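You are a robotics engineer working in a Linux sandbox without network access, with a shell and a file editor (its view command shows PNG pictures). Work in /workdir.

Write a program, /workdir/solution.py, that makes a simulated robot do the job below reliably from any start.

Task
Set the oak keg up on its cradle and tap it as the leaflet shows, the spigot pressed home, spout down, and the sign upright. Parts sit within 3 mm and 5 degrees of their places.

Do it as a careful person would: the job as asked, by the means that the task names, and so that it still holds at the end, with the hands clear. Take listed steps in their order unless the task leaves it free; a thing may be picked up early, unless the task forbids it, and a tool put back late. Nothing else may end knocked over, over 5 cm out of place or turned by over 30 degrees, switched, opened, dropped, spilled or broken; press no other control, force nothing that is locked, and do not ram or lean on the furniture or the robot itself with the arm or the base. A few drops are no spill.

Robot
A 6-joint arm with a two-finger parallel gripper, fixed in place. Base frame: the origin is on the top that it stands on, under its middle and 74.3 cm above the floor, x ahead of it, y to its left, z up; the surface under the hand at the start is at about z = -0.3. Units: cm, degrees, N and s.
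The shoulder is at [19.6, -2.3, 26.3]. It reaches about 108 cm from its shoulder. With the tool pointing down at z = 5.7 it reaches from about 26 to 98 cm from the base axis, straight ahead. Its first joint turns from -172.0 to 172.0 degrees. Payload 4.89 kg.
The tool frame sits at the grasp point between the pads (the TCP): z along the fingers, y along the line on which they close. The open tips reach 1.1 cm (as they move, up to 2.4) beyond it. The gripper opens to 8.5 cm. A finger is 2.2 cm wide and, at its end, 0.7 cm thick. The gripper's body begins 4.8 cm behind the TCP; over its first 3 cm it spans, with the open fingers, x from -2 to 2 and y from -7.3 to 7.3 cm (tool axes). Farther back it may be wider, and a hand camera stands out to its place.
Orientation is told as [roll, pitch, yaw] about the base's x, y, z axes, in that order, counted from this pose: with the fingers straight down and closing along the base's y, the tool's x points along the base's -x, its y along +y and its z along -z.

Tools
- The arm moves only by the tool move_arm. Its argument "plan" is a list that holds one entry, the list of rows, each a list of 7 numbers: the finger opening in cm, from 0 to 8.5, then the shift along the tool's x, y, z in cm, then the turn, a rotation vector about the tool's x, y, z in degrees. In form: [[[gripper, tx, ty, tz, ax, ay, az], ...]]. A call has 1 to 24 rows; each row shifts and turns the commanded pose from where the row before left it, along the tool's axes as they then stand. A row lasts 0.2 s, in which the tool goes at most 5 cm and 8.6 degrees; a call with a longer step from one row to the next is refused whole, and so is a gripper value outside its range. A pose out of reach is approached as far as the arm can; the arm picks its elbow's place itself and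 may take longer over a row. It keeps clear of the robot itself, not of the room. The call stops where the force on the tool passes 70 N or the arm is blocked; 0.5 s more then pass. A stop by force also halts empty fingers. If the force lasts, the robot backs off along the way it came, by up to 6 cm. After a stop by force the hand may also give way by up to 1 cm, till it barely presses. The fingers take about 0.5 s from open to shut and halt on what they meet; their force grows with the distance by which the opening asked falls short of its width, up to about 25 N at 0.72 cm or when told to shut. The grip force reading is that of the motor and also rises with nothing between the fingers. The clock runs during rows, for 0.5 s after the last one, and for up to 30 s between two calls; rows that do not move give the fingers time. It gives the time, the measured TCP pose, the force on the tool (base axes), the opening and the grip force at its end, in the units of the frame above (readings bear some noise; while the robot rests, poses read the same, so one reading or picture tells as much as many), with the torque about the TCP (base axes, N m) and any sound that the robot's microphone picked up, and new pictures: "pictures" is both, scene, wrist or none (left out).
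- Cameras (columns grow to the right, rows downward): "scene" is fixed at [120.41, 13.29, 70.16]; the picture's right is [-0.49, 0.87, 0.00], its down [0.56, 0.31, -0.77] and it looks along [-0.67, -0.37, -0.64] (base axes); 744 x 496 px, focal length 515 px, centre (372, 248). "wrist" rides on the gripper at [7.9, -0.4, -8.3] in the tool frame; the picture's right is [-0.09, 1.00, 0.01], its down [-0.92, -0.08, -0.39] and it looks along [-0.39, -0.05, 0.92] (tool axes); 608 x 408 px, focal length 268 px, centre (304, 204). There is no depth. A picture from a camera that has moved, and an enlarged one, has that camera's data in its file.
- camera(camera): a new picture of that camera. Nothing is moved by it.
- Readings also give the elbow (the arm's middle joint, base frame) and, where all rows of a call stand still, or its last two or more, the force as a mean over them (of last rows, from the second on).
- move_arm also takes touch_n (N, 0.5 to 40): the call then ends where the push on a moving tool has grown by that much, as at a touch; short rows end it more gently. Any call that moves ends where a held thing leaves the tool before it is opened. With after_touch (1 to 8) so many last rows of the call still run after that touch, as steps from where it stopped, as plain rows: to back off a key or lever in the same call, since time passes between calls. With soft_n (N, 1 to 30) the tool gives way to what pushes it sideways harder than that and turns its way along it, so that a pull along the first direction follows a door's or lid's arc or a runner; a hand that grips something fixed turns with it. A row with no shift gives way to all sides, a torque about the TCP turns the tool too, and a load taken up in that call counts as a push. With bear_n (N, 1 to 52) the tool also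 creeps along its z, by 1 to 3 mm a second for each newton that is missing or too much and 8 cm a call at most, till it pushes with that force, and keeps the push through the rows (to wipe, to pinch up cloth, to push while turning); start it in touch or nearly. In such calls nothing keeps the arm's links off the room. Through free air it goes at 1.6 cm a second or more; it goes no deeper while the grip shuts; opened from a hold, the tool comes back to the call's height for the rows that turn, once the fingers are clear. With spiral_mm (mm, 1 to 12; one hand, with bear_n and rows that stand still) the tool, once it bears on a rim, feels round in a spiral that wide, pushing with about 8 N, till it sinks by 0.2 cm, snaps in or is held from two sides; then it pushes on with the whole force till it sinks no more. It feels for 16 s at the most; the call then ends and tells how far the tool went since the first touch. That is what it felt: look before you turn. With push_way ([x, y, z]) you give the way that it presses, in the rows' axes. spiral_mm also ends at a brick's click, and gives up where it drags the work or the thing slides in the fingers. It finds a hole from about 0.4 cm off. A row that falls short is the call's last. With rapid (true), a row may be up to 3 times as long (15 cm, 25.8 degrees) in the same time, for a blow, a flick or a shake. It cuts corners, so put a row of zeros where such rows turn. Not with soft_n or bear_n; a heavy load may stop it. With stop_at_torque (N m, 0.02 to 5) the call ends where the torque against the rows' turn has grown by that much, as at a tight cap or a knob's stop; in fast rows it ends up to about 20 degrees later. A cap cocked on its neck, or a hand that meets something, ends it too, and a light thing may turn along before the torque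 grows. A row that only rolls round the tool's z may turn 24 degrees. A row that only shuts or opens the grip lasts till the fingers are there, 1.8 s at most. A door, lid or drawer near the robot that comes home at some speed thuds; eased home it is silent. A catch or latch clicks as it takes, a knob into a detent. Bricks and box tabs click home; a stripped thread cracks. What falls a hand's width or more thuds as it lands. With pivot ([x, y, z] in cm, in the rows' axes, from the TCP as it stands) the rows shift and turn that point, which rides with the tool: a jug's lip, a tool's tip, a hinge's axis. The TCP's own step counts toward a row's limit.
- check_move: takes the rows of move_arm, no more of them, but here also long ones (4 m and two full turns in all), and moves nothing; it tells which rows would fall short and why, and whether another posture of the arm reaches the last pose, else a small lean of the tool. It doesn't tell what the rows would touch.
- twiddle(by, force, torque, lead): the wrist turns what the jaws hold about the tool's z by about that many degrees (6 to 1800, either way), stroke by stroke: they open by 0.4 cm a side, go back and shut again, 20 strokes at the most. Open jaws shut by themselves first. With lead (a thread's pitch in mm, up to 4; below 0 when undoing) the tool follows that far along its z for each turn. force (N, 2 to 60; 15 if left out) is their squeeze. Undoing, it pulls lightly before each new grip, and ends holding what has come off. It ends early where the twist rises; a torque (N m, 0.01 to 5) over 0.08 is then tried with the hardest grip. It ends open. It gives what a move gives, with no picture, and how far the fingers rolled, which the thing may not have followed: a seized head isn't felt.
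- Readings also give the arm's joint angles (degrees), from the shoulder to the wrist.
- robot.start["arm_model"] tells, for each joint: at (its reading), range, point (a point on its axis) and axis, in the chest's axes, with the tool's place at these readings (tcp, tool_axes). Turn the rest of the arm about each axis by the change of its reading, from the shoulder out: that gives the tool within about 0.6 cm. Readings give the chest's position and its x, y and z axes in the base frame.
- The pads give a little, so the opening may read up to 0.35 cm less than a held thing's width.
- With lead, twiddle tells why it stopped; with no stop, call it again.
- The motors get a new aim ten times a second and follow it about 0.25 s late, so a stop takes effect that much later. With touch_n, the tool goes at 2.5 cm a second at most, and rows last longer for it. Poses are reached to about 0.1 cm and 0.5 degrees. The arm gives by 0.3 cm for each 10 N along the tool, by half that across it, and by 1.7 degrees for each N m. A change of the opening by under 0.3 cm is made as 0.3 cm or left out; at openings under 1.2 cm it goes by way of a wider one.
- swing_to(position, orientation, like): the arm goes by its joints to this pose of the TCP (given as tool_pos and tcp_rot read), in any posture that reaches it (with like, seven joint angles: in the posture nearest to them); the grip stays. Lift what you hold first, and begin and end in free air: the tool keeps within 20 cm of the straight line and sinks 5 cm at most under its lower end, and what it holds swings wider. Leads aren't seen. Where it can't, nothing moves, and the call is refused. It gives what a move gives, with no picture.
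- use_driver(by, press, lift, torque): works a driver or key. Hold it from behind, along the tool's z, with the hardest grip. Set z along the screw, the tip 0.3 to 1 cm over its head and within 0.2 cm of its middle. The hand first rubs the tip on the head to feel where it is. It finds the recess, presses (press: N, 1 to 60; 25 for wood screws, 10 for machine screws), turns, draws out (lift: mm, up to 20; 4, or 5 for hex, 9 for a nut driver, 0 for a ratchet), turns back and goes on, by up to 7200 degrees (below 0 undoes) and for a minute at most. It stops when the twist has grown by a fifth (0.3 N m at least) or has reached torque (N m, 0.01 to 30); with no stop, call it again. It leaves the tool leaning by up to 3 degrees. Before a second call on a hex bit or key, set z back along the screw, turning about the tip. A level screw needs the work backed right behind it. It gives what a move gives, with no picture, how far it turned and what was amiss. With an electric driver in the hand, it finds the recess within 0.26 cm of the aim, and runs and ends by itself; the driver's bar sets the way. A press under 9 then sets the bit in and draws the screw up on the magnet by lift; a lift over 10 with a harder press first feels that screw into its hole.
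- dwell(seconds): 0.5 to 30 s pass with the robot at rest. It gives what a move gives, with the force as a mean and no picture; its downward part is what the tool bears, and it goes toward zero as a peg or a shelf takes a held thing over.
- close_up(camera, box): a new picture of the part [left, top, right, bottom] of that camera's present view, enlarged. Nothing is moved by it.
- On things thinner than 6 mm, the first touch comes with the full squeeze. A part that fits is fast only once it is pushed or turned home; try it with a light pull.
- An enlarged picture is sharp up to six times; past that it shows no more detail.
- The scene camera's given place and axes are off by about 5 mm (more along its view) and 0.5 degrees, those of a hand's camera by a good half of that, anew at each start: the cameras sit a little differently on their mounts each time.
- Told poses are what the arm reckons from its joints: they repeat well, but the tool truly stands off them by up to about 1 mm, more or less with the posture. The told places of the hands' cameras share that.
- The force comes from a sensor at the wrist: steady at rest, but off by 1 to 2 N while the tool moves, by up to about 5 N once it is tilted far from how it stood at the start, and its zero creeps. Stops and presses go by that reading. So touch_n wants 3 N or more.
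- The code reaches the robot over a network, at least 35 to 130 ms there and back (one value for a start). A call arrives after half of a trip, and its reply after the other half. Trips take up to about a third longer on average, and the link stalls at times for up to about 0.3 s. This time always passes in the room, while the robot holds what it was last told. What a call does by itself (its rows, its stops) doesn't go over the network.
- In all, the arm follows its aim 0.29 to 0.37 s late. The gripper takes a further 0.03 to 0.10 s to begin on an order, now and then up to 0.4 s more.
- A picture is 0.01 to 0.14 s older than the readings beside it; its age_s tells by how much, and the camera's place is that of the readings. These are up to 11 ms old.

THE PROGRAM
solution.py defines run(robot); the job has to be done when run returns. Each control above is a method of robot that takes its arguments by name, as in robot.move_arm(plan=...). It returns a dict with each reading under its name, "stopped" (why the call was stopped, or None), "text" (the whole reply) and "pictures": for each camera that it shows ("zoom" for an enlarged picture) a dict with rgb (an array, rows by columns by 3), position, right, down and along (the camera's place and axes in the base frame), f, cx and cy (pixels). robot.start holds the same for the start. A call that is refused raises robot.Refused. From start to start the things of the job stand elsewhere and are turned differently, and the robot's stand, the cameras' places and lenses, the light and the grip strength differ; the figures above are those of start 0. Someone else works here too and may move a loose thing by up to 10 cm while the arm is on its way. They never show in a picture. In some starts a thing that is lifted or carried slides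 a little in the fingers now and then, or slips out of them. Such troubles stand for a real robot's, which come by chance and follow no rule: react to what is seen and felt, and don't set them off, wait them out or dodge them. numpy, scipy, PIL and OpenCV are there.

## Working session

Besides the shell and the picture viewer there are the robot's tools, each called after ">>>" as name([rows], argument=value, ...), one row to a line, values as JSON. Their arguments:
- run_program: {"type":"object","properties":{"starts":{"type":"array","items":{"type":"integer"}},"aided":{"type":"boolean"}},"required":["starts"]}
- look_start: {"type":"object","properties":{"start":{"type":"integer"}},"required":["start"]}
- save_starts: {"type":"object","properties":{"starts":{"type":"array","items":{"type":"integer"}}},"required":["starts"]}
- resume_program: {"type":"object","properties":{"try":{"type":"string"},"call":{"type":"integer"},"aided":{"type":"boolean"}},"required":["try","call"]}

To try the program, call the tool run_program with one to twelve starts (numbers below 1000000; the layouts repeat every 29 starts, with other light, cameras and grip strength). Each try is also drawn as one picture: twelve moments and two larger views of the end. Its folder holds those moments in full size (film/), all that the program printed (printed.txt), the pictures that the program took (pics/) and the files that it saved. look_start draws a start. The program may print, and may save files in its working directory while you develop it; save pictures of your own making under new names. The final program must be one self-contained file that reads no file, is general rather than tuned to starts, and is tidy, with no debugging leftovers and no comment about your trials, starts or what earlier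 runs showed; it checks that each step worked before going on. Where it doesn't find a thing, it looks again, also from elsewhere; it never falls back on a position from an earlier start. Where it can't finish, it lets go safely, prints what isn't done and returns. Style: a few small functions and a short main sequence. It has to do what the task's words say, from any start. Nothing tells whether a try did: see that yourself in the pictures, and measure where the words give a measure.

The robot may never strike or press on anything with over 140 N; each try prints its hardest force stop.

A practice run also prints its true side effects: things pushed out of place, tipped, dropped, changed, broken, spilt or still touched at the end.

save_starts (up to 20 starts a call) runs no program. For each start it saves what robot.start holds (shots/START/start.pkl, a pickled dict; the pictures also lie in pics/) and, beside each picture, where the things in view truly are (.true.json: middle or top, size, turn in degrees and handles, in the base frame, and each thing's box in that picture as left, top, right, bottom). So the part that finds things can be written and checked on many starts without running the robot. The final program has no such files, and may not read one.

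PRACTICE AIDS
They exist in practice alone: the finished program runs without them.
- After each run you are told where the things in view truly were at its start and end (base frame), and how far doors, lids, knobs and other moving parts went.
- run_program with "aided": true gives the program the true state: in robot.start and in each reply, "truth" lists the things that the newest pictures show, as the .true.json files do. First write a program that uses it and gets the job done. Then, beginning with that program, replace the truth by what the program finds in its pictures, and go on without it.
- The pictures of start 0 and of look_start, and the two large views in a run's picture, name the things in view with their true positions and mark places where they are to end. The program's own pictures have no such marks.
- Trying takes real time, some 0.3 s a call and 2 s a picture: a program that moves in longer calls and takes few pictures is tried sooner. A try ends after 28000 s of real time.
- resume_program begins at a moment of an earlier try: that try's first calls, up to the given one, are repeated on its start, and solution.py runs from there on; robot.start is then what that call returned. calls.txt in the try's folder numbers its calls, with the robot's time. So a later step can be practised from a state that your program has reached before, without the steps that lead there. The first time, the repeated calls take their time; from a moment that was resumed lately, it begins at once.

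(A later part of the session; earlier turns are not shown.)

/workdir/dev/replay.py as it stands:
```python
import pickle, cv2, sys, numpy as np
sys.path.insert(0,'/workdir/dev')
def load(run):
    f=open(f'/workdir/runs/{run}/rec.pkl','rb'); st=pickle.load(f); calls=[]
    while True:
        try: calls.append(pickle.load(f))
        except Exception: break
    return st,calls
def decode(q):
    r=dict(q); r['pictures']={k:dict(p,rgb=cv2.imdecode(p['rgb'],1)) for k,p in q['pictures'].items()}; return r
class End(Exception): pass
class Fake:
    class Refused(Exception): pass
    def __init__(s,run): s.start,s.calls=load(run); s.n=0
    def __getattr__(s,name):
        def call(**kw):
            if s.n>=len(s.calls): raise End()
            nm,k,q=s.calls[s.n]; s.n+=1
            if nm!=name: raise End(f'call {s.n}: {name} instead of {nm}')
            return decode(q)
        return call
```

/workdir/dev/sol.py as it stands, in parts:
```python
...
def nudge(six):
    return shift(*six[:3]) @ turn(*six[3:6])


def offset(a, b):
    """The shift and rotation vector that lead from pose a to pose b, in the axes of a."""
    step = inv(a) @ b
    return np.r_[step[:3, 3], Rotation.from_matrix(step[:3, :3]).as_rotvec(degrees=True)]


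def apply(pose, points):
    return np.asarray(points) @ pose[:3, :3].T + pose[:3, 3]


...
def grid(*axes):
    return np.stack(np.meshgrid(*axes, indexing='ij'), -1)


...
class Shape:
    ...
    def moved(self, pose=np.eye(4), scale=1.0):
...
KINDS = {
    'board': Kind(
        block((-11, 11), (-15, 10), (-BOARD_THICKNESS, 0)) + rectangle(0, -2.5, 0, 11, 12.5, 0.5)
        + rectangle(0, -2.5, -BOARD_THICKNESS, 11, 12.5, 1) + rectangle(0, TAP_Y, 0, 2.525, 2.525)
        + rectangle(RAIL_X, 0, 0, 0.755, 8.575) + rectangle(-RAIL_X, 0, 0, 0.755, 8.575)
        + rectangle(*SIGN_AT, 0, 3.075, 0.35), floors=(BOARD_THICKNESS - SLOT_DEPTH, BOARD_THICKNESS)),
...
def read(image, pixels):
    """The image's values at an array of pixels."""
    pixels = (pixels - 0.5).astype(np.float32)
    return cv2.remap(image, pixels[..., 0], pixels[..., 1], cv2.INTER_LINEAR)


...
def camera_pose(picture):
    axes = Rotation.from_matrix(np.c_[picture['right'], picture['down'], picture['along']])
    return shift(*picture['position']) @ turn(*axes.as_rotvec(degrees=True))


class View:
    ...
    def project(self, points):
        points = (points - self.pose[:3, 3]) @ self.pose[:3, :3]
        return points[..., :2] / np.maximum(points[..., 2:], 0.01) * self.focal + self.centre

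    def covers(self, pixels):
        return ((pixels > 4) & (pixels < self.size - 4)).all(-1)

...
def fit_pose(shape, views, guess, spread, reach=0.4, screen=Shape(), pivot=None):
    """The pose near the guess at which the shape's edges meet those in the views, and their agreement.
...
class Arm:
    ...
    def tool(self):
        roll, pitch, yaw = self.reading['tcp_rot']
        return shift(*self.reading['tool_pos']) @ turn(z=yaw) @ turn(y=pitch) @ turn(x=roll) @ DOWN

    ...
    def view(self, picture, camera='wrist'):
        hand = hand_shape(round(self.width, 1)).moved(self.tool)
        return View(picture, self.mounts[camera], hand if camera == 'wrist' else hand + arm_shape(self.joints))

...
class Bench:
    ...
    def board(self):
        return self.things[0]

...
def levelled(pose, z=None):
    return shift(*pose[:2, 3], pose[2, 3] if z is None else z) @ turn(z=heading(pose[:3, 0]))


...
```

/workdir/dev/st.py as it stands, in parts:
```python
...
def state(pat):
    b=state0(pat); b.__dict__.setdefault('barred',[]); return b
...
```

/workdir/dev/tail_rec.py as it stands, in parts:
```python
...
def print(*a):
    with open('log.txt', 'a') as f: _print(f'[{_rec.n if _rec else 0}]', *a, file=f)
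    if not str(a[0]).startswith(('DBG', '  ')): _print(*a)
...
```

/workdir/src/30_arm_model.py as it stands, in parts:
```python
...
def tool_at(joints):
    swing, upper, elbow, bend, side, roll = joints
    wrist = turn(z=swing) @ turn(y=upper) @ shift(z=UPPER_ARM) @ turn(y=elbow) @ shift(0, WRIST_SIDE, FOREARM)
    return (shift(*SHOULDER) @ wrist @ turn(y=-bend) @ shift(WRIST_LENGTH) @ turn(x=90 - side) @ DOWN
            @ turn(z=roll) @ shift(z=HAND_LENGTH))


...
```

```bash
cd /workdir && sed -n 80,295p src/40_vision.py
```

```text
    def trace(self, edges, pose):
        """Pixels, normals and pixels per cm of the edge points of a shape at the pose."""
        points = apply(pose, edges[:, :3])
        pixels = self.project(points)
        along = self.project(apply(pose, edges[:, :3] + 0.01 * edges[:, 3:])) - pixels
        zoom = self.focal / ((points - self.pose[:3, 3]) @ self.pose[:3, 2])
        return pixels, along[:, ::-1] * [1, -1] / norm(along, axis=1, keepdims=True), zoom

    def nearest_edges(self, pixels, normals, reach):
        """How far along each normal the likeliest edge lies, and its strength in grains (0 for none)."""
        steps = np.arange(-int(reach.max()) - 2, int(reach.max()) + 3)
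        gradient = read(self.gradient, pixels[:, None] + steps[:, None] * normals[:, None])
        strength = np.sqrt(np.maximum((gradient * doubled(normals)[:, None]).sum(2), 0)) / self.grain
        before, here, after, steps = strength[:, :-2], strength[:, 1:-1], strength[:, 2:], steps[1:-1]
        peak = (here >= before) & (here > after) & (here > 2.2) & (np.abs(steps) <= reach[:, None] + 0.5)
        best = np.arange(len(pixels)), (peak * here ** 0.6 * np.exp(-1.5 * (steps / reach[:, None]) ** 2)).argmax(1)
        bend = np.minimum(before + after - 2 * here, -1e-6)[best]
        return steps[best[1]] + np.clip((before - after)[best] / (2 * bend), -1, 1), (peak * here)[best]


def visible_edges(shape, view, pose, screen):
    edges = shape.outline((inv(pose) @ view.pose)[:3, 3])
    return edges[view.sees(apply(pose, edges[:, :3]), screen)]


def agreement(shape, views, poses, screen):
    """The share of the shape's edges that the views show, each at its pose; hidden edges count a little."""
    found, count = 0, 10
    for view, pose in zip(views, poses):
        edges = shape.outline((inv(pose) @ view.pose)[:3, 3])
        seen = view.sees(apply(pose, edges[:, :3]), screen)
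        count += np.where(seen, 1, 0.1).sum()
        if seen.any():
            pixels, normals, zoom = view.trace(edges[seen], pose)
            reach = np.maximum(0.06 * zoom, 1.0)
            distance, strength = view.nearest_edges(pixels, normals, reach)
            found += np.minimum(strength / 4, 1) @ (np.abs(distance) < reach)
    return found / count


def edge_equations(view, edges, poses, reach):
    """Per edge point: how far off its edge lies, how far that is trusted, how far off it may be,
    how it moves from the first of the poses to each of the others, and with the view's doubt."""
    if not len(edges):
        return np.zeros((4 + len(poses), 0))
    pixels, normals, zoom = view.trace(edges, poses[0])
    distance, strength = view.nearest_edges(pixels, normals, np.maximum(reach * zoom, 1.5))
    trust = 0.15 * strength ** 2 / (strength ** 2 + 25) / (0.3 ** 2 + (0.01 * zoom) ** 2)
    moves = [((view.project(apply(pose, edges[:, :3])) - pixels) * normals).sum(1) for pose in poses[1:]]
    return np.array([distance, trust, np.maximum(0.5 * reach * zoom, 0.7), *moves, *normals.T * zoom * view.doubt])


def fit_pose(shape, views, guess, spread, reach=0.4, screen=Shape(), pivot=None):
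    """The pose near the guess at which the shape's edges meet those in the views, and their agreement.

    spread tells how far the guess may be off along and about the pivot's axes; the screen hides edges.
    """
    if not views:
        return guess, 0.0
    pivot = shift(*apply(guess, shape.middle)) if pivot is None else pivot
    ways, rest = np.diag(spread)[np.flatnonzero(spread)].astype(float), inv(pivot) @ guess
    count, x = len(ways), np.zeros(len(ways) + 2 * len(views))

    def asides():
        return [shift(*view.pose[:3, :2] @ aside * view.doubt) for view, aside in zip(views, x[count:].reshape(-1, 2))]

    for number, reach in enumerate(np.geomspace(reach, 0.06, 7)):
        poses = np.array([pivot @ nudge((x[:count] + step) @ ways) @ rest for step in 1e-3 * np.eye(count + 1, count, -1)])
        if number in (0, 3):
            seen = [visible_edges(shape, view, poses[0], screen) for view in views]
        equations = [edge_equations(view, edges, aside @ poses, reach) for view, edges, aside in zip(views, seen, asides())]
        distance, trust, limit, *moves = np.hstack(equations)[:-2]
        slopes, step = np.r_[1e3 * np.array(moves), block_diag(*[rows[-2:] for rows in equations])], 0 * x
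        for _ in range(5):
            weighted = slopes * trust / (1 + ((step @ slopes - distance) / limit) ** 2) ** 2
            prior = 1 / (1 + (np.arange(len(x)) < count) * (x + step) ** 2 / 3)
            step = np.linalg.solve(weighted @ slopes.T + np.diag(prior), weighted @ distance - prior * x)
        x += step
        x[count:] = np.clip(x[count:], -3, 3)
    pose = pivot @ nudge(x[:count] @ ways) @ rest
    return pose, agreement(shape, views, [aside @ pose for aside in asides()], screen)


def refit(shape, views, guess, spread, screen, pivot=None):
    """Fit a shape near the guess; where that agrees badly, also from a little further off in all ways."""
    pivot = shift(*apply(guess, shape.middle)) if pivot is None else pivot
    best = fit_pose(shape, views, guess, spread, 0.35, screen, pivot)
    if best[1] < SURE:
        wide = np.array(spread) * 4
        starts = [pivot @ nudge(side * way) @ inv(pivot) @ guess for way in np.diag(wide) for side in (-2, -1, 1, 2)]
        fits = [fit_pose(shape, views, start, wide, 0.45, screen, pivot) for start in [guess] + starts]
        other = max(fits, key=lambda fit: fit[1])
        best = other if other[1] > max(best[1] + 0.08, LIKELY) else best
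    return best


class Relief:
    """The level and upright edges on which several views agree, at each height over a patch of the bench."""

    def __init__(self, views, frame, half_x, half_y, pitch, screen=Shape()):
        self.views, self.pitch, self.corner = views, pitch, frame @ shift(-half_x, -half_y)
        self.size = round(2 * half_x / pitch), round(2 * half_y / pitch)
        self.layers, self.sources = {}, []
        for view in views:
            zoom = pitch * view.focal / (inv(frame) @ view.pose)[2, 3]
            tones = cv2.GaussianBlur(view.tones, (0, 0), np.clip(0.35 * zoom, 0.1, 5))
            self.sources.append((view, np.dstack([tones, view.weights(screen) * np.float32(min(zoom, 2) / 1.5)])))

    def layer(self, level):
        if level not in self.layers:
            self.layers[level] = self.compute_layer(level)
        return self.layers[level]

    def compute_layer(self, level):
        total = np.zeros((3, *self.size[::-1]), np.float32)
        count = np.full((2, *self.size[::-1]), 0.5, np.float32)
        for view, image in self.sources:
            plane = inv(view.pose) @ self.corner @ shift(z=level * self.pitch)
            lens = np.array([[view.focal, 0, view.centre[0] - 0.5], [0, view.focal, view.centre[1] - 0.5], [0, 0, 1]])
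            image = cv2.warpPerspective(image, lens @ plane[:3, [0, 1, 3]] * [self.pitch, self.pitch, 1], self.size,
                                        flags=cv2.INTER_LINEAR | cv2.WARP_INVERSE_MAP)
            left, top, width, height = cv2.boundingRect((image[..., 3] > 0).astype(np.uint8))
            if width and height:
                rows, columns = slice(top, top + height), slice(left, left + width)
                weight = image[rows, columns, 3]
                a, b = cv2.split(squared_gradient(image[rows, columns, :3], 0.9))
                gain = weight / (cv2.magnitude(a, b) + 10)
                eye = (inv(plane)[:3, 3] / self.pitch).astype(np.float32)
                y, x = (np.float32(axis) - at for axis, at in zip(np.ogrid[rows, columns], eye[1::-1]))
                aslant = 1 / (x * x + y * y + 0.1 * eye[2] ** 2)
                total[:, rows, columns] += gain * [a, b, aslant * (a * (y * y - x * x) - 2 * b * x * y)]
                count[:, rows, columns] += weight, weight * aslant * (x * x + y * y)
        return total / count[[0, 0, 1]]

    def match(self, edges):
        """How well edge points suit the layers, for every shift of them."""
        total = np.zeros(self.size[::-1], np.float32)
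        height, width = total.shape
        places = (edges[:, :3] / self.pitch).round().astype(int)
        for (x, y, level), weights in zip(places, np.c_[-doubled(edges[:, 3:5]), edges[:, 5] ** 8]):
            part = total[max(-y, 0):height - max(y, 0), max(-x, 0):width - max(x, 0)]
            for image, weight in zip(self.layer(level), weights):
                if abs(weight) > 0.1 and abs(x) < width and abs(y) < height:
                    cv2.scaleAdd(image[max(y, 0):height + min(y, 0), max(x, 0):width + min(x, 0)], weight, part, part)
        return total / len(edges)

    def footprint(self, shape):
        mask = np.zeros(self.size[::-1], np.uint8)
        for solid in shape.moved(inv(self.corner), 1 / self.pitch).solids:
            cv2.fillConvexPoly(mask, cv2.convexHull(solid[:, :2].round().astype(np.int32)), 1)
        return mask > 0

    def candidates(self, shape, rest, yaws, count, where=True):
        """The likeliest poses, with scores, of a shape that lies as rest tells, shifted and turned on the patch."""
        lying = shape.moved(rest)
        sky = lying.middle + [0, 0, 1000]
        edges = lying.outline(sky)
        edges = edges[~lying.hides(sky, edges[:, :3] + [0, 0, 0.9], 0.05)]
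        edges = np.r_[edges, lying.edges[(np.abs(lying.edges[:, 5]) > 0.95) & (lying.edges[:, 2] > 1.5)]]
        edges = edges[::len(edges) // 100 + 1]
        best = np.full(self.size[::-1], -1, np.float32)
        best_yaw = np.zeros_like(best)
        for yaw in yaws:
            score = self.match(Shape(edges=edges).moved(turn(z=yaw)).edges)
            length = (turn(z=yaw)[1::-1, 0] * (np.ptp(edges[:, 0]) + 0.5) / self.pitch).round().astype(int)
            runs_on = np.minimum(np.roll(score, length, (0, 1)), np.roll(score, -length, (0, 1)))
            score -= 0.8 * np.maximum(runs_on, 0)       # a long line is no part
            best_yaw[score > best] = yaw
            best = np.maximum(best, score)
        peaks = np.argwhere((best == maximum_filter(best * where, 7)) & (best > 0.1))
        peaks = sorted(map(tuple, peaks), key=lambda peak: -best[peak])[:count]
        return [(best[y, x], self.corner @ shift(x * self.pitch, y * self.pitch) @ turn(z=best_yaw[y, x]) @ rest)
                for y, x in peaks]


def suitability(shape, volume, pitch, turns, middles):
    """How well the shape's outline from above suits a stack of layers, for many attitudes and places of its middle."""
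    axes = np.float32(turns.as_matrix())
    edges = shape.outlines[(axes[:, 2] @ SIDES.T).argmax(1)]
    edges = (edges.reshape(len(axes), -1, 3) @ axes.swapaxes(1, 2)).reshape(edges.shape)
    points = edges[..., :3] + np.float32(middles[:, None])
    cells = np.ravel_multi_index((points / pitch + 0.5).astype(np.int32).T, volume.shape[:3], mode='clip').T
    shown = volume.reshape(-1, 3)[cells]
    suits = shown[..., 2] * edges[..., 5] ** 8 - (shown[..., :2] * doubled(edges[..., 3:5])).sum(2)
    return suits.mean(1) + np.minimum(points[..., 2].min(1), 0)


def fittest(scores, middles, count):
    """The numbers of the best candidates; each further one at the same spot counts less."""
    order = np.argsort(-scores)[:2000]
    crowd = np.tril(distance_matrix(middles[order], middles[order]) < 2).sum(1)
    return order[np.argsort(0.08 * np.log(crowd) - scores[order])[:count]]


def tumbled(shape, relief):
    """The likeliest poses, with scores, of a shape that may lie any way: random ones, bred to suit the relief."""
    levels = range(int((6 + shape.radius) / relief.pitch))
    volume = np.array([relief.layer(level) for level in levels]).transpose(3, 2, 0, 1).copy()
    random, count, brood = np.random.default_rng(0), 40000, 30
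    strength = norm(volume[..., :2], axis=3).astype(float) ** 6 + 1e-9
    cells = np.unravel_index(random.choice(strength.size, count, p=strength.ravel() / strength.sum()), strength.shape)
    turns = Rotation.random(count, random_state=0)
    middles = np.transpose(cells) * relief.pitch - turns.apply(random.choice(shape.skin, count) - shape.middle)
    scores, best = suitability(shape, volume, relief.pitch, turns, middles), np.arange(count)
    levers = np.sqrt((1 - np.eye(3)) @ np.ptp(shape.corners, axis=0) ** 2) / 2
    for keep in np.geomspace(400, 60, 30).astype(int):
        parents = np.repeat(best[fittest(scores[best], middles[best], keep)], brood)
        steps = random.normal(size=(keep * brood, 6)) * random.integers(2, size=(keep * brood, 6))
        steps *= np.tile(np.geomspace(0.02, 0.3 * shape.radius, brood) - 0.02, keep)[:, None]
        middles = middles[parents] + turns[parents].apply(steps[:, :3])
        turns = turns[parents] * Rotation.from_rotvec(steps[:, 3:] / levers)
        scores = suitability(shape, volume, relief.pitch, turns, middles)
        best = scores.reshape(keep, brood).argmax(1) + brood * np.arange(keep)
    return [(scores[i], relief.corner @ shift(*middles[i]) @ turn(*turns[i].as_rotvec(degrees=True)) @ shift(*-shape.middle))
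            for i in best]
```

```bash
cd /workdir && cat > tmp/c1.py <<'E'
from st import *
start,calls=load('064_start2908')
print(start['pictures']['wrist'].keys())
for t in start['truth']: print(t)
for n in (9,12,15,19,22,25,107):
    print(n,[ (t) for t in calls[n-1][2].get('truth',[]) if 'board' in str(t.get('name'))])
print(calls[11][2]['text'])
print({k:v for k,v in calls[11][2]['pictures']['zoom'].items() if k!='rgb'}, calls[11][1])
E
./P tmp/c1.py | cut -c1-400; grep -h "DBG calib" runs/0[56]*/log.txt | sed 's/  */ /g' | awk '{print $(NF-1)}' | cut -c1-4 | tr '\n' ' '
```

```text
dict_keys(['position', 'right', 'down', 'along', 'f', 'cx', 'cy', 'age_s', 'rgb'])
{'name': 'cradle rail', 'centre': [65.5, -40.8, 1.8], 'size': [16.8, 1.4, 3.9], 'yaw': -115.0, 'tilt': 0, 'foot_top_z': [-0.2, 3.7]}
{'name': 'cradle saddle', 'centre': [39.8, -29.4, 2.5], 'size': [13.0, 1.4, 5.4], 'yaw': -71.0, 'tilt': 0, 'foot_top_z': [-0.2, 5.2]}
{'name': 'cradle rail', 'centre': [19.5, -32.5, 1.8], 'size': [16.8, 1.4, 3.9], 'yaw': 18.0, 'tilt': 0, 'foot_top_z': [-0.2, 3.7]}
{'name': 'cradle saddle', 'centre': [29.4, -48.5, 2.5], 'size': [13.0, 1.4, 5.4], 'yaw': 135.0, 'tilt': 0, 'foot_top_z': [-0.2, 5.2]}
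{'name': 'small oak keg', 'centre': [31.4, 16.8, 7.7], 'size': [11.7, 14.3, 16.3], 'yaw': -84.0, 'tilt': 92, 'foot_top_z': [0.4, 15.1]}
{'name': 'spigot handle', 'centre': [53.9, -33.2, 1.8], 'size': [3.4, 1.6, 4.0], 'yaw': -35.0, 'tilt': 0, 'foot_top_z': [-0.2, 3.8]}
{'name': 'vent peg', 'centre': [46.8, -51.8, 1.5], 'size': [1.4, 1.4, 3.4], 'yaw': -96.0, 'tilt': 0, 'foot_top_z': [-0.2, 3.2]}
{'name': 'copper drip dish', 'centre': [45.1, 7.0, 1.0], 'size': [4.7, 4.7, 2.4], 'yaw': 93.0, 'tilt': 0, 'foot_top_z': [-0.2, 2.2]}
{'name': 'chalk sign', 'centre': [48.1, -45.3, 2.9], 'size': [5.9, 0.6, 5.4], 'yaw': -84.0, 'tilt': 0, 'foot_top_z': [0.2, 5.6]}
{'name': 'wooden spigot', 'centre': [50.1, -23.1, 2.9], 'size': [2.4, 3.9, 7.0], 'yaw': -84.0, 'tilt': 87, 'foot_top_z': [0.7, 5.1]}
{'name': 'keg leaflet', 'centre': [63.3, -4.5, 12.7], 'size': [40.9, 18.8, 25.9], 'yaw': -78.0, 'tilt': 0, 'foot_top_z': [-0.2, 25.7]}
9 []
12 []
15 []
19 []
22 []
25 []
107 []
1.76 times; it has an f, cx and cy of its own
{'position': array([35.26, -8.23, 42.93]), 'right': array([ 0.06, -1.  , -0.04]), 'down': array([-0.91, -0.07,  0.42]), 'along': array([-0.42,  0.01, -0.91]), 'f': 517.8, 'cx': 286.4, 'cy': 358.5, 'age_s': 0.105} {'camera': 'wrist', 'box': [141, 0, 487, 232]}
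1.99 2.33 1.34 1.17 1.16 1.26 0.85 1.98 1.39 1.25 1.20 1.77 1.09 1.42 0.71 1.09 1.05 1.22 0.86 1.86 1.36 1.75 0.76 1.92 0.73 1.94 0.99 0.91 1.04 2.86 0.93 1.19 0.79 0.84 1.26 3.32 1.32 2.20 0.64 1.73 1.44 1.81 0.76 2.79 1.06 3.39 0.80 1.72 0.93 1.09 9.40 15.1 0.78 1.30 
```

```bash
cd /workdir && cat > tmp/c1.py <<'E'
from st import *
np.set_printoptions(precision=3)
start,calls=load('064_start2908')
b=state('064_start2908/state_210*')
arm=b.arm
print(arm.mounts['wrist'], b.scale, b.board.pose)
for n in range(1,110):
    nm,kw,r=calls[n-1]
    if nm=='move_arm': arm.reading=r; last=kw
    if r['pictures'] and kw.get('camera')=='wrist':
        p=list(r['pictures'].values())[0]
        if n<50 or n>100: print(n,offset(arm.tool@arm.lens,camera_pose(p)), p['f'],p['cx'],p['cy'],kw.get('box'), cv2.imdecode(p['rgb'],1).shape, np.round(last['plan'][0][-2:],2).tolist())
E
./P tmp/c1.py | cut -c1-260
```

```text
[[ 1.     0.01   0.006 -0.035]
 [-0.01   1.     0.     0.123]
 [-0.006 -0.001  1.     0.162]
 [ 0.     0.     0.     1.   ]] 0.9813340338432495 [[ 0.12   0.993  0.    34.942]
 [-0.993  0.12   0.    -8.053]
 [ 0.     0.     1.     1.151]
 [ 0.     0.     0.     1.   ]]
6 [ 0.022 -0.024 -0.019 -0.129  0.085  0.064] 294.6 304.0 204.0 None (408, 608, 3) [[8.5, 0.0, 0.0, 0.0, -0.0, 0.0, 0.0], [8.5, 0.0, 0.0, 0.0, 0.0, 0.0, -0.0]]
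9 [-0.006  0.03  -0.029 -0.141  0.051  0.1  ] 478.9 268.2 331.6 [139, 0, 513, 251] (408, 608, 3) [[8.5, 0.0, 0.0, 0.0, 0.0, 0.0, -0.0], [8.5, 0.0, -0.0, 0.0, 0.0, 0.0, 0.0]]
12 [ 0.015  0.039 -0.015  0.026  0.169  0.095] 517.8 286.4 358.5 [141, 0, 487, 232] (408, 608, 3) [[8.5, 0.0, 0.0, 0.0, -0.0, 0.0, 0.0], [8.5, 0.0, -0.0, 0.0, 0.0, 0.0, -0.0]]
15 [ 0.022  0.008 -0.027 -0.012  0.147  0.093] 579.8 275.5 250.2 [164, 77, 473, 284] (408, 608, 3) [[8.5, 0.0, -0.0, -0.0, 0.0, -0.0, -0.0], [8.5, 0.0, -0.0, 0.0, 0.0, 0.0, 0.0]]
19 [ 0.013  0.01   0.003 -0.053 -0.001  0.087] 675.4 282.2 265.9 [181, 88, 446, 266] (408, 608, 3) [[8.5, 0.0, -0.0, 0.0, 0.0, 0.0, -0.0], [8.5, 0.0, -0.0, 0.0, -0.0, 0.0, -0.0]]
22 [ 0.036 -0.049 -0.007  0.056  0.101  0.151] 518.2 301.4 358.8 [133, 0, 478, 232] (408, 608, 3) [[8.5, 0.0, 0.0, 0.0, -0.0, -0.0, 0.0], [8.5, 0.0, 0.0, 0.0, -0.0, 0.0, 0.0]]
25 [-0.003  0.037 -0.047  0.102  0.063  0.072] 534.8 297.6 370.2 [140, 0, 475, 224] (408, 608, 3) [[8.5, 0.0, -0.0, 0.0, -0.0, -0.0, -0.0], [8.5, -0.0, -0.0, 0.0, -0.0, -0.0, -0.0]]
28 [-0.013  0.003 -0.038 -0.035  0.029  0.006] 294.6 304.0 204.0 None (408, 608, 3) [[8.5, -0.0, 0.0, 0.0, -0.0, -0.0, 0.0], [8.5, 0.0, -0.0, 0.0, 0.0, 0.0, -0.0]]
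31 [-0.     0.008 -0.01   0.042  0.089  0.026] 294.6 304.0 204.0 None (408, 608, 3) [[8.5, -0.0, -0.0, 0.0, 0.0, -0.0, -0.0], [8.5, 0.0, 0.0, 0.0, -0.0, -0.0, -0.0]]
34 [ 0.018 -0.011 -0.012 -0.028 -0.08   0.052] 294.6 304.0 204.0 None (408, 608, 3) [[8.5, 0.0, -0.0, -0.0, 0.0, -0.0, 0.0], [8.5, 0.0, 0.0, -0.0, -0.0, 0.0, 0.0]]
37 [-0.007 -0.023 -0.009 -0.13   0.086  0.06 ] 294.6 304.0 204.0 None (408, 608, 3) [[8.5, -0.0, 0.0, 0.0, -0.0, 0.0, 0.0], [8.5, 0.0, 0.0, 0.0, -0.0, 0.0, 0.0]]
41 [-0.016  0.019 -0.024  0.073  0.071  0.061] 294.6 304.0 204.0 None (408, 608, 3) [[8.5, 0.0, 0.0, 0.0, 0.0, -0.0, 0.0], [8.5, -0.0, 0.0, 0.0, 0.0, 0.0, -0.0]]
45 [ 0.027  0.013 -0.009  0.057  0.005  0.075] 294.6 304.0 204.0 None (408, 608, 3) [[8.5, 0.0, 0.0, 0.0, -0.0, 0.0, 0.0], [8.5, 0.0, 0.0, 0.0, -0.0, 0.0, -0.0]]
48 [ 0.038  0.026 -0.002  0.089  0.043  0.086] 294.6 304.0 204.0 None (408, 608, 3) [[8.5, -0.0, 0.0, -0.0, 0.0, -0.0, 0.0], [8.5, -0.0, -0.0, 0.0, -0.0, 0.0, 0.0]]
103 [ 0.013 -0.002 -0.026  0.049 -0.013  0.01 ] 294.6 304.0 204.0 None (408, 608, 3) [[8.5, -0.0, 0.0, 2.5, 0.0, -0.0, -0.0], [8.5, 0.0, -0.0, 2.5, 0.0, -0.0, 0.0]]
107 [ 0.019  0.029 -0.026 -0.08   0.159  0.151] 294.6 304.0 204.0 None (408, 608, 3) [[8.5, 0.0, 0.0, 0.0, -0.0, 0.0, 0.0], [8.5, 0.0, 0.0, 0.0, -0.0, 0.0, -0.0]]
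```

```bash
cd /workdir && cat > tmp/c2.py <<'E'
from st import *
np.set_printoptions(precision=3)
run=sys.argv[1]
start,calls=load(run)
b=state(run+'/state_2*')
arm=b.arm; arm.mounts['wrist']=np.eye(4)
b.scale=float(sys.argv[2])
shape=KINDS['board'].shape.moved(scale=b.scale)
corners = grid((-11, 11), (-15, 10), [0]).reshape(-1, 3)
out=[]
for n in range(1,min(len(calls),int(sys.argv[3]))):
    nm,kw,r=calls[n-1]
    if nm=='move_arm': arm.reading=r; arm.aim=arm.tool
    if r['pictures'] and kw.get('camera')=='wrist':
        v=arm.view(list(decode(r)['pictures'].values())[0])
        if v.covers(v.project(apply(b.board.pose,corners))).sum()>=4:
            pose,ag=fit_pose(shape,[v],b.board.pose,[1]*6,0.8)
            pose,ag=fit_pose(shape,[v],pose,[1]*6,0.4)
            if ag>0.6:
                out.append((n,v.told,inv(v.told)@pose,np.array(arm.reading['joint angles']),ag))
                print(n,round(ag,2),offset(b.board.pose,pose),arm.reading['joint angles'])
pickle.dump(out,open('tmp/S2.pkl','wb'))
E
T=550 ./P tmp/c2.py 064_start2908 0.97 500| cut -c1-260
```

```text
15 0.96 [ 0.189  0.077  0.567  0.024 -0.082 -0.646] [-85.6, -6.1, 0.0, 107.8, 70.7, 70.8, 88.7]
19 0.93 [ 0.009 -0.283  0.812 -0.222 -0.403 -0.758] [-4.0, -50.4, 0.0, 123.7, 74.7, 108.0, -4.5]
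31 0.95 [ 0.643 -0.212  0.753 -0.313 -0.351 -0.743] [-57.7, -15.2, 0.0, 95.4, 90.0, 75.1, -116.3]
56 0.95 [-0.169 -0.146  0.822 -0.138 -0.365 -0.586] [9.7, -34.2, 0.0, 129.3, 78.3, 96.1, -19.3]
60 0.97 [-0.191 -0.449  0.583 -0.322  0.144 -0.575] [-59.9, -32.6, 0.0, 128.9, 80.4, 98.8, -28.5]
64 0.96 [ 0.095 -0.508  0.582 -0.315  0.008 -0.629] [-71.0, -4.2, 0.0, 110.8, 92.6, 101.6, -39.4]
195 0.97 [-0.073 -0.406  0.454 -0.422 -0.19  -0.666] [-57.0, -44.5, 0.0, 143.0, 98.6, 89.9, -57.2]
196 0.97 [-0.07  -0.4    0.447 -0.365 -0.119 -0.656] [-57.0, -44.5, 0.0, 143.0, 98.6, 89.9, -57.2]
199 0.94 [ 0.424  0.048  0.465 -0.159 -0.527 -0.579] [-34.8, -2.8, 0.0, 120.1, 102.4, 100.1, -123.6]
200 0.97 [ 0.419  0.049  0.452 -0.171 -0.517 -0.582] [-34.8, -2.8, 0.0, 120.1, 102.4, 100.1, -123.6]
252 0.82 [-0.302 -0.022  0.385 -0.095 -0.247 -0.729] [-13.6, -35.0, 0.0, 157.4, 135.0, 103.0, 44.7]
```

```bash
cd /workdir && sed -i 's/if v.covers(v.project(apply(b.board.pose,corners))).sum()>=4:/if v.covers(v.project(apply(b.board.pose,shape.edges[:,:3]))).mean()>0.6:/' tmp/c2.py && T=550 ./P tmp/c2.py 064_start2908 0.966 500| cut -c1-260
```

```text
6 0.97 [-0.117 -0.126  0.774 -0.279  0.077 -0.655] [-47.9, -23.9, 0.0, 122.2, 98.2, 89.9, 12.1]
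9 0.97 [-0.141 -0.168  0.775 -0.241 -0.049 -0.689] [-49.2, -28.7, 0.0, 126.3, 97.6, 90.2, 10.8]
12 0.94 [ 0.087  0.089  0.73  -0.007 -0.208 -0.674] [-57.0, -46.7, 0.0, 132.4, 86.0, 90.1, 123.0]
15 0.96 [ 0.295  0.063  0.746  0.024 -0.082 -0.646] [-85.6, -6.1, 0.0, 107.8, 70.7, 70.8, 88.7]
19 0.93 [-0.066 -0.361  1.01  -0.222 -0.403 -0.758] [-4.0, -50.4, 0.0, 123.7, 74.7, 108.0, -4.5]
22 0.96 [ 0.09   0.735  1.01   0.031 -0.56  -0.455] [19.1, 5.7, 0.0, 99.4, 76.3, 112.5, -95.1]
25 0.97 [ 0.432  0.246  0.896 -0.122 -0.616 -0.521] [-21.3, -6.5, 0.0, 107.5, 84.1, 96.5, -110.4]
31 0.95 [ 0.737 -0.21   0.992 -0.313 -0.35  -0.743] [-57.7, -15.2, 0.0, 95.4, 90.0, 75.1, -116.3]
48 0.85 [-0.172  0.012 -0.74  -0.684  1.548 -0.475] [-69.4, 20.1, 0.0, 57.7, 84.4, 73.3, -128.4]
56 0.95 [-0.257 -0.209  0.991 -0.138 -0.366 -0.586] [9.7, -34.2, 0.0, 129.3, 78.3, 96.1, -19.3]
60 0.97 [-0.194 -0.51   0.753 -0.321  0.144 -0.575] [-59.9, -32.6, 0.0, 128.9, 80.4, 98.8, -28.5]
61 0.96 [-0.197 -0.506  0.74  -0.308  0.178 -0.568] [-59.9, -32.6, 0.0, 128.9, 80.4, 98.8, -28.5]
64 0.96 [ 0.181 -0.569  0.752 -0.315  0.008 -0.629] [-71.0, -4.2, 0.0, 110.8, 92.6, 101.6, -39.4]
103 0.93 [ 0.115 -0.094  0.452 -0.191 -0.472 -0.665] [-31.7, -14.4, 0.0, 149.6, 135.1, 90.3, -91.8]
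107 0.95 [-0.217 -0.018  0.403 -0.117 -0.046 -0.64 ] [-56.1, -12.6, 0.0, 150.3, 137.7, 90.0, 33.7]
191 0.97 [-0.162 -0.113  0.64  -0.318 -0.083 -0.676] [-49.3, -25.8, 0.0, 133.0, 107.2, 90.0, 10.7]
192 0.97 [-0.162 -0.121  0.633 -0.246 -0.087 -0.669] [-49.3, -25.8, 0.0, 133.0, 107.2, 90.0, 10.7]
195 0.97 [-0.079 -0.468  0.593 -0.422 -0.19  -0.666] [-57.0, -44.5, 0.0, 143.0, 98.6, 89.9, -57.2]
196 0.97 [-0.076 -0.461  0.586 -0.365 -0.119 -0.656] [-57.0, -44.5, 0.0, 143.0, 98.6, 89.9, -57.2]
199 0.94 [ 0.481  0.076  0.597 -0.159 -0.528 -0.579] [-34.8, -2.8, 0.0, 120.1, 102.4, 100.1, -123.6]
200 0.97 [ 0.476  0.077  0.584 -0.171 -0.517 -0.582] [-34.8, -2.8, 0.0, 120.1, 102.4, 100.1, -123.6]
203 0.97 [ 0.191  0.314  0.796 -0.026 -0.62  -0.586] [-4.9, -20.6, 0.0, 133.5, 105.1, 106.3, -123.8]
204 0.97 [ 0.198  0.315  0.803  0.001 -0.623 -0.571] [-4.9, -20.6, 0.0, 133.5, 105.1, 106.3, -123.8]
226 0.71 [-0.156 -0.185  0.363 -0.324 -0.329 -0.615] [-29.7, 4.6, 0.0, 149.8, 145.8, 95.9, -35.8]
229 0.64 [-0.171 -0.177  0.342 -0.302 -0.349 -0.63 ] [-28.6, 6.9, 0.0, 150.2, 149.2, 96.5, -34.6]
248 0.79 [-0.046 -0.365  0.37  -0.389 -0.143 -0.614] [-66.7, -31.3, 0.0, 149.1, 107.1, 75.9, -98.1]
252 0.82 [-0.385 -0.05   0.482 -0.095 -0.247 -0.729] [-13.6, -35.0, 0.0, 157.4, 135.0, 103.0, 44.7]
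256 0.71 [-0.091  0.388  0.236  0.018 -0.393 -0.586] [-22.4, 9.9, 0.0, 137.0, 126.7, 101.2, 152.6]
257 0.69 [-0.09   0.399  0.236 -0.008 -0.378 -0.596] [-22.4, 9.9, 0.0, 137.0, 126.7, 101.2, 152.6]
261 0.66 [-0.124  0.357  0.225 -0.003 -0.374 -0.54 ] [-24.0, 10.4, 0.0, 140.4, 130.4, 101.8, 151.1]
267 0.66 [-0.095  0.378  0.227 -0.025 -0.386 -0.586] [-24.1, 9.9, 0.0, 142.5, 134.8, 101.3, 151.5]
290 0.66 [-0.124  0.361  0.236 -0.03  -0.395 -0.598] [-24.0, 10.1, 0.0, 142.4, 134.8, 101.2, 151.5]
312 0.88 [-0.028 -0.351  0.346 -0.387 -0.148 -0.614] [-67.1, -30.6, 0.0, 149.4, 107.7, 75.9, -98.5]
315 0.79 [-0.296 -0.12   0.559 -0.182 -0.255 -0.722] [-8.1, -21.2, 0.0, 149.2, 130.7, 107.9, 21.6]
316 0.83 [-0.287 -0.115  0.546 -0.187 -0.308 -0.755] [-8.1, -21.2, 0.0, 149.2, 130.7, 107.9, 21.6]
372 0.68 [-0.067 -0.384  0.383 -0.425 -0.246 -0.547] [-72.2, -17.4, 0.0, 142.6, 112.9, 76.8, -73.6]
419 0.63 [-0.322  0.02   0.498 -0.131 -0.228 -0.755] [-21.9, -23.4, 0.0, 152.5, 143.5, 100.9, 36.7]
457 0.67 [-0.334 -0.398  0.431 -0.207  0.074 -0.403] [-92.4, -14.9, 0.0, 143.6, 96.0, 74.3, -66.8]
461 0.63 [-0.3   -0.115  0.46  -0.138 -0.215 -0.71 ] [-22.8, -32.9, 0.0, 153.8, 128.1, 106.4, 36.1]
```

```bash
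cd /workdir && cat > tmp/c3.py <<'E'
from st import *
np.set_printoptions(precision=3)
S=[s for s in pickle.load(open('tmp/S2.pkl','rb')) if s[0]!=48]
corners = grid((-11, 11), (-15, 10), [0]).reshape(-1, 3)
sc=0.966
B=levelled(S[0][1]@S[0][2])
def res(x,mask):
    x=x*mask
    out=[]
    board=apply(B@nudge(x[:6]),corners*(sc+x[6]))
    for n,told,seen,j,ag in S:
        j=np.delete(j,2)
        T0=tool_at(j); T1=tool_at(j+x[13:19])
        cam=T1@inv(T0)@told@nudge(x[7:13])
        a=apply(inv(cam),board); b=apply(seen,corners*sc)
        u=a[:,:2]/a[:,2:]; u=u*(1+x[19]+x[20]*(u*u).sum(1,keepdims=True))*[1,1+x[21]]
        out.append((u-b[:,:2]/b[:,2:]).ravel()/0.001)
    return np.r_[np.ravel(out),x[7:13]/0.5,x[13:19]/0.3]
def go(name,extra):
    mask=np.zeros(22); mask[[0,1,2,5,6,7,8,9,10,11,12]+extra]=1
    x=least_squares(res,np.zeros(22),args=(mask,),loss='soft_l1').x*mask
    r=res(x,mask)[:-12].reshape(-1,8)
    print(name,x,'rms',np.sqrt((r**2).mean()).round(2)); print('  ',[(s[0],round(float(m),1)) for s,m in zip(S,np.abs(r).max(1))])
go('base',[]); go('tilt',[3,4]); go('joints',[14,15,16,17,18]); go('f',[19]); go('k',[19,20]); go('asp',[19,21]); go('all',list(range(22)))
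E
./P tmp/c3.py
```

```text
base [ 0.15   0.218 -0.446  0.     0.    -0.284  0.019 -0.064  0.207 -0.191 -0.164  0.006  0.329  0.     0.     0.     0.     0.     0.     0.     0.     0.   ] rms 3.48
   [(6, 3.1), (9, 3.6), (12, 10.0), (15, 8.8), (19, 4.5), (22, 9.6), (25, 4.6), (31, 7.7), (56, 6.0), (60, 3.5), (61, 3.5), (64, 4.5), (103, 4.8), (107, 10.1), (191, 3.6), (192, 3.8), (195, 3.1), (196, 2.8), (199, 3.3), (200, 3.4), (203, 5.9), (204, 6.4), (226, 3.7), (229, 5.2), (248, 12.2), (252, 3.3), (256, 4.8), (257, 4.8), (261, 7.0), (267, 5.7), (290, 6.9), (312, 11.0), (315, 4.5), (316, 5.2), (372, 7.4), (419, 3.0), (457, 8.9), (461, 3.8)]
tilt [ 0.133  0.217 -0.456 -0.07  -0.272 -0.272  0.019 -0.027  0.206 -0.204 -0.163 -0.052  0.319  0.     0.     0.     0.     0.     0.     0.     0.     0.   ] rms 3.43
   [(6, 3.0), (9, 3.4), (12, 10.3), (15, 9.0), (19, 5.1), (22, 9.7), (25, 4.7), (31, 6.2), (56, 6.6), (60, 3.4), (61, 3.4), (64, 4.2), (103, 5.1), (107, 6.0), (191, 3.1), (192, 3.2), (195, 3.3), (196, 3.3), (199, 2.4), (200, 2.5), (203, 6.2), (204, 6.8), (226, 3.8), (229, 5.3), (248, 12.9), (252, 3.9), (256, 2.6), (257, 2.6), (261, 6.6), (267, 4.6), (290, 6.5), (312, 11.8), (315, 4.8), (316, 5.5), (372, 7.5), (419, 2.1), (457, 9.1), (461, 4.5)]
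joints [-0.027  0.39  -0.526  0.     0.    -0.071  0.021 -0.006  0.147 -0.165 -0.133 -0.058  0.049 -0.    -0.043 -0.149 -0.188 -0.354 -0.024  0.     0.     0.   ] rms 0.79
   [(6, 0.8), (9, 0.6), (12, 1.4), (15, 1.3), (19, 0.6), (22, 1.4), (25, 0.5), (31, 1.2), (56, 0.7), (60, 0.7), (61, 0.8), (64, 0.8), (103, 0.9), (107, 3.5), (191, 1.0), (192, 1.3), (195, 0.8), (196, 0.8), (199, 0.8), (200, 1.0), (203, 0.6), (204, 1.1), (226, 0.9), (229, 1.3), (248, 2.1), (252, 0.8), (256, 2.5), (257, 1.5), (261, 2.3), (267, 4.8), (290, 1.6), (312, 0.8), (315, 1.3), (316, 1.1), (372, 1.3), (419, 1.2), (457, 1.9), (461, 0.9)]
f [ 0.146  0.217 -0.439  0.    -0.    -0.281  0.02  -0.066  0.203 -0.178 -0.186  0.006  0.337 -0.    -0.     0.     0.     0.     0.    -0.003  0.     0.   ] rms 3.49
   [(6, 2.5), (9, 2.9), (12, 8.8), (15, 8.4), (19, 4.4), (22, 10.8), (25, 5.6), (31, 9.5), (56, 7.9), (60, 2.6), (61, 2.5), (64, 2.4), (103, 4.5), (107, 9.9), (191, 2.9), (192, 3.1), (195, 2.5), (196, 2.3), (199, 2.9), (200, 3.0), (203, 7.1), (204, 7.6), (226, 4.2), (229, 5.9), (248, 12.0), (252, 3.9), (256, 5.5), (257, 5.5), (261, 6.1), (267, 6.6), (290, 7.3), (312, 10.9), (315, 4.5), (316, 5.2), (372, 7.5), (419, 3.2), (457, 8.6), (461, 3.6)]
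k [ 0.146  0.216 -0.439 -0.     0.    -0.277  0.02  -0.066  0.201 -0.168 -0.189  0.006  0.336  0.    -0.     0.     0.     0.     0.    -0.003 -0.     0.   ] rms 3.49
   [(6, 2.5), (9, 2.9), (12, 8.8), (15, 8.5), (19, 4.4), (22, 10.8), (25, 5.7), (31, 9.6), (56, 8.1), (60, 2.6), (61, 2.5), (64, 2.2), (103, 4.5), (107, 9.8), (191, 2.9), (192, 3.1), (195, 2.5), (196, 2.3), (199, 2.9), (200, 3.0), (203, 7.2), (204, 7.7), (226, 4.4), (229, 6.2), (248, 12.1), (252, 3.9), (256, 5.5), (257, 5.5), (261, 6.1), (267, 6.5), (290, 7.3), (312, 11.0), (315, 4.6), (316, 5.3), (372, 7.5), (419, 3.2), (457, 8.5), (461, 3.7)]
asp [ 0.144  0.209 -0.447 -0.    -0.    -0.284  0.02  -0.065  0.226 -0.171 -0.161  0.01   0.329  0.     0.    -0.    -0.    -0.    -0.    -0.002  0.    -0.003] rms 3.49
   [(6, 2.8), (9, 3.3), (12, 7.5), (15, 7.7), (19, 4.3), (22, 12.2), (25, 6.8), (31, 8.1), (56, 6.7), (60, 3.2), (61, 3.2), (64, 3.7), (103, 4.6), (107, 10.1), (191, 3.3), (192, 3.5), (195, 2.6), (196, 2.4), (199, 2.2), (200, 2.3), (203, 8.8), (204, 9.4), (226, 4.1), (229, 5.8), (248, 12.0), (252, 4.6), (256, 6.4), (257, 6.4), (261, 7.1), (267, 7.5), (290, 8.3), (312, 10.9), (315, 4.9), (316, 4.9), (372, 7.7), (419, 4.1), (457, 9.1), (461, 4.0)]
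all [-0.023  0.399 -0.497  0.112 -0.12  -0.078  0.021  0.005  0.129 -0.123 -0.142 -0.077  0.052  0.    -0.184 -0.125 -0.212 -0.364 -0.024 -0.001 -0.001  0.   ] rms 0.72
   [(6, 0.9), (9, 0.6), (12, 1.2), (15, 0.8), (19, 0.5), (22, 1.3), (25, 0.6), (31, 1.0), (56, 0.7), (60, 0.5), (61, 0.7), (64, 0.4), (103, 0.9), (107, 3.3), (191, 0.7), (192, 1.0), (195, 0.6), (196, 0.6), (199, 0.5), (200, 0.7), (203, 0.3), (204, 0.8), (226, 0.9), (229, 1.2), (248, 1.8), (252, 0.7), (256, 2.4), (257, 1.8), (261, 2.2), (267, 4.7), (290, 1.5), (312, 0.9), (315, 1.4), (316, 0.8), (372, 0.9), (419, 0.9), (457, 1.5), (461, 1.2)]
```

```bash
cd /workdir && ls -la runs/*/rec.pkl | awk '{print $5/1e6, $9}' | tail -50; df -h /workdir | tail -1; cat src/10_geometry.py | sed -n 1,90p
```

```text
0.89449 runs/042_start42/rec.pkl
6.86522 runs/043_start42/rec.pkl
7.68276 runs/044_start47/rec.pkl
10.1073 runs/045_start39/rec.pkl
38.4135 runs/046_start39/rec.pkl
102.319 runs/047_start34/rec.pkl
73.8773 runs/047_start40/rec.pkl
73.5341 runs/047_start45/rec.pkl
88.6439 runs/047_start62/rec.pkl
72.8845 runs/047_start66/rec.pkl
38.5957 runs/047_start71/rec.pkl
6.00113 runs/048_start34/rec.pkl
5.75524 runs/048_start44/rec.pkl
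5.35571 runs/048_start61/rec.pkl
5.89863 runs/048_start64/rec.pkl
5.44534 runs/048_start71/rec.pkl
6.10991 runs/048_start76/rec.pkl
101.164 runs/049_start34/rec.pkl
88.584 runs/049_start44/rec.pkl
72.7744 runs/049_start61/rec.pkl
115.771 runs/049_start64/rec.pkl
74.1027 runs/049_start71/rec.pkl
93.3584 runs/049_start76/rec.pkl
82.9862 runs/050_start31/rec.pkl
118.309 runs/050_start38/rec.pkl
86.6628 runs/050_start46/rec.pkl
85.8621 runs/050_start48/rec.pkl
70.0903 runs/050_start59/rec.pkl
87.4026 runs/050_start63/rec.pkl
77.6144 runs/051_start29/rec.pkl
71.9195 runs/051_start30/rec.pkl
90.294 runs/051_start32/rec.pkl
51.9282 runs/051_start35/rec.pkl
87.9143 runs/051_start41/rec.pkl
68.8418 runs/051_start43/rec.pkl
78.2139 runs/052_start35/rec.pkl
98.3652 runs/052_start58/rec.pkl
97.0944 runs/052_start60/rec.pkl
87.7755 runs/052_start65/rec.pkl
75.3997 runs/052_start68/rec.pkl
85.811 runs/052_start95/rec.pkl
83.5895 runs/061_start2038/rec.pkl
80.5774 runs/061_start2047/rec.pkl
71.3911 runs/061_start2925/rec.pkl
98.1701 runs/061_start3033/rec.pkl
84.1268 runs/061_start3037/rec.pkl
69.686 runs/064_start2904/rec.pkl
84.9307 runs/064_start2906/rec.pkl
132.435 runs/064_start2908/rec.pkl
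93.1392 runs/064_start2914/rec.pkl
/dev/vda        252G   23G   59G  28% /
"""Set the oak keg up on its cradle and tap it, in the order of the leaflet.

Every part has a small 3-D model. The models are found and fitted by their edges in the
cameras' pictures, and the same models keep the arm's moves clear of the things around.
Lengths are in cm, angles in degrees, poses are 4 x 4 matrices in the base frame.
"""
import itertools
from collections import Counter
from contextlib import suppress
from dataclasses import dataclass
from functools import cached_property, lru_cache

import cv2
import numpy as np
from numpy.linalg import inv, norm
from scipy.linalg import block_diag
from scipy.ndimage import maximum_filter
from scipy.optimize import least_squares
from scipy.spatial import ConvexHull, distance_matrix
from scipy.spatial.transform import Rotation


class Trouble(Exception):
    """A try has not worked."""


class GiveUp(Exception):
    """The job cannot go on."""


# ---------------------------------------------------------------- poses

def shift(x=0.0, y=0.0, z=0.0):
    pose = np.eye(4)
    pose[:3, 3] = x, y, z
    return pose


def turn(x=0.0, y=0.0, z=0.0):
    """The turn by a rotation vector."""
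    pose = np.eye(4)
    pose[:3, :3] = cv2.Rodrigues(np.radians([x, y, z]))[0]
    return pose


def nudge(six):
    return shift(*six[:3]) @ turn(*six[3:6])


def offset(a, b):
    """The shift and rotation vector that lead from pose a to pose b, in the axes of a."""
    step = inv(a) @ b
    return np.r_[step[:3, 3], Rotation.from_matrix(step[:3, :3]).as_rotvec(degrees=True)]


def apply(pose, points):
    return np.asarray(points) @ pose[:3, :3].T + pose[:3, 3]


def heading(vector):
    return np.degrees(np.arctan2(vector[1], vector[0]))


def angle(u, v):
    return np.degrees(np.arccos(np.clip(np.dot(u, v) / norm(u) / norm(v), -1, 1)))


def tilt(pose):
    return angle(pose[:3, 2], [0, 0, 1])


def grid(*axes):
    return np.stack(np.meshgrid(*axes, indexing='ij'), -1)


# ---------------------------------------------------------------- shapes

SIDES = np.float32(Rotation.random(400, random_state=0).apply([0, 0, 1]))


class Shape:
    """Convex solids, with points on their edges and rings on their round sides.

    An edge point is [place, direction]; a ring is [centre, axis, radius, slope].
    """

    def __init__(self, solids=(), edges=(), rings=(), faces=None):
        self.solids = list(solids)
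        self.faces = faces or [np.unique(ConvexHull(solid).equations.round(4), axis=0) for solid in solids]
        self.edges = np.reshape(edges, (-1, 6))
```

```bash
cd /workdir && mkdir -p tmp/sight && cat > tmp/c4.py <<'E'
from st import *
import re,os
from multiprocessing import Pool
def one(run):
    cv2.setNumThreads(1)
    if os.path.exists(f'tmp/sight/{run}.pkl'): return
    start,calls=load(run)
    f=min(glob.glob(f'runs/{run}/state_*'),key=lambda f:int(f.split('_')[-2]))
    b=state(f[5:])
    ns=[int(m) for m in re.findall(r'\[(\d+)\] DBG calib',open(f'runs/{run}/log.txt').read())][-2:]
    arm=b.arm
    shape=KINDS['board'].shape.moved(scale=b.scale)
    out=[]
    pics=[n for n in range(1,len(calls)) if calls[n-1][2]['pictures'] and calls[n-1][1].get('camera')=='wrist']
    cal=[n for n in pics if n<=ns[0]][-6:]+[n for n in pics if n<=ns[1]][-2:]
    lastj=None
    for n in range(1,min(len(calls),520)):
        nm,kw,r=calls[n-1]
        if nm=='move_arm': arm.reading=r; arm.aim=arm.tool
        if n in pics:
            j=np.array(arm.reading['joint angles'])
            if n not in cal and lastj is not None and np.abs(j-lastj).max()<5: continue
            v=arm.view(list(decode(r)['pictures'].values())[0])
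            if n in cal or v.covers(v.project(apply(b.board.pose,shape.edges[:,:3]))).mean()>0.6:
                pose,ag=fit_pose(shape,[v],b.board.pose,[1]*6,0.5)
                if ag>0.62:
                    out.append((n,v.told,inv(v.pose)@pose,j,ag,n in cal)); lastj=j
    pickle.dump((b.scale,b.board.pose,out),open(f'tmp/sight/{run}.pkl','wb'))
    print(run,len(out),sum(o[-1] for o in out),flush=True)
runs=[os.path.basename(d) for p in ('049','050','052','061','064') for d in sorted(glob.glob(f'runs/{p}*'))]
with Pool(2) as p: p.map(one,runs,1)
E
T=560 ./P tmp/c4.py
```

```text
049_start34 21 8
049_start44 28 8
049_start61 21 8
049_start64 30 8
049_start71 25 8
049_start76 25 8
050_start31 22 8
050_start38 22 8
050_start46 22 8
050_start48 25 8
050_start59 25 8
050_start63 22 8
052_start35 25 8
052_start58 27 8
052_start60 20 8
052_start65 25 8
052_start68 22 8
052_start95 21 8
061_start2038 19 8
061_start2925 24 8
061_start2047 21 8
061_start3033 24 8
061_start3037 21 8
064_start2904 30 8
064_start2906 21 8
064_start2908 28 8
064_start2914 18 8
```

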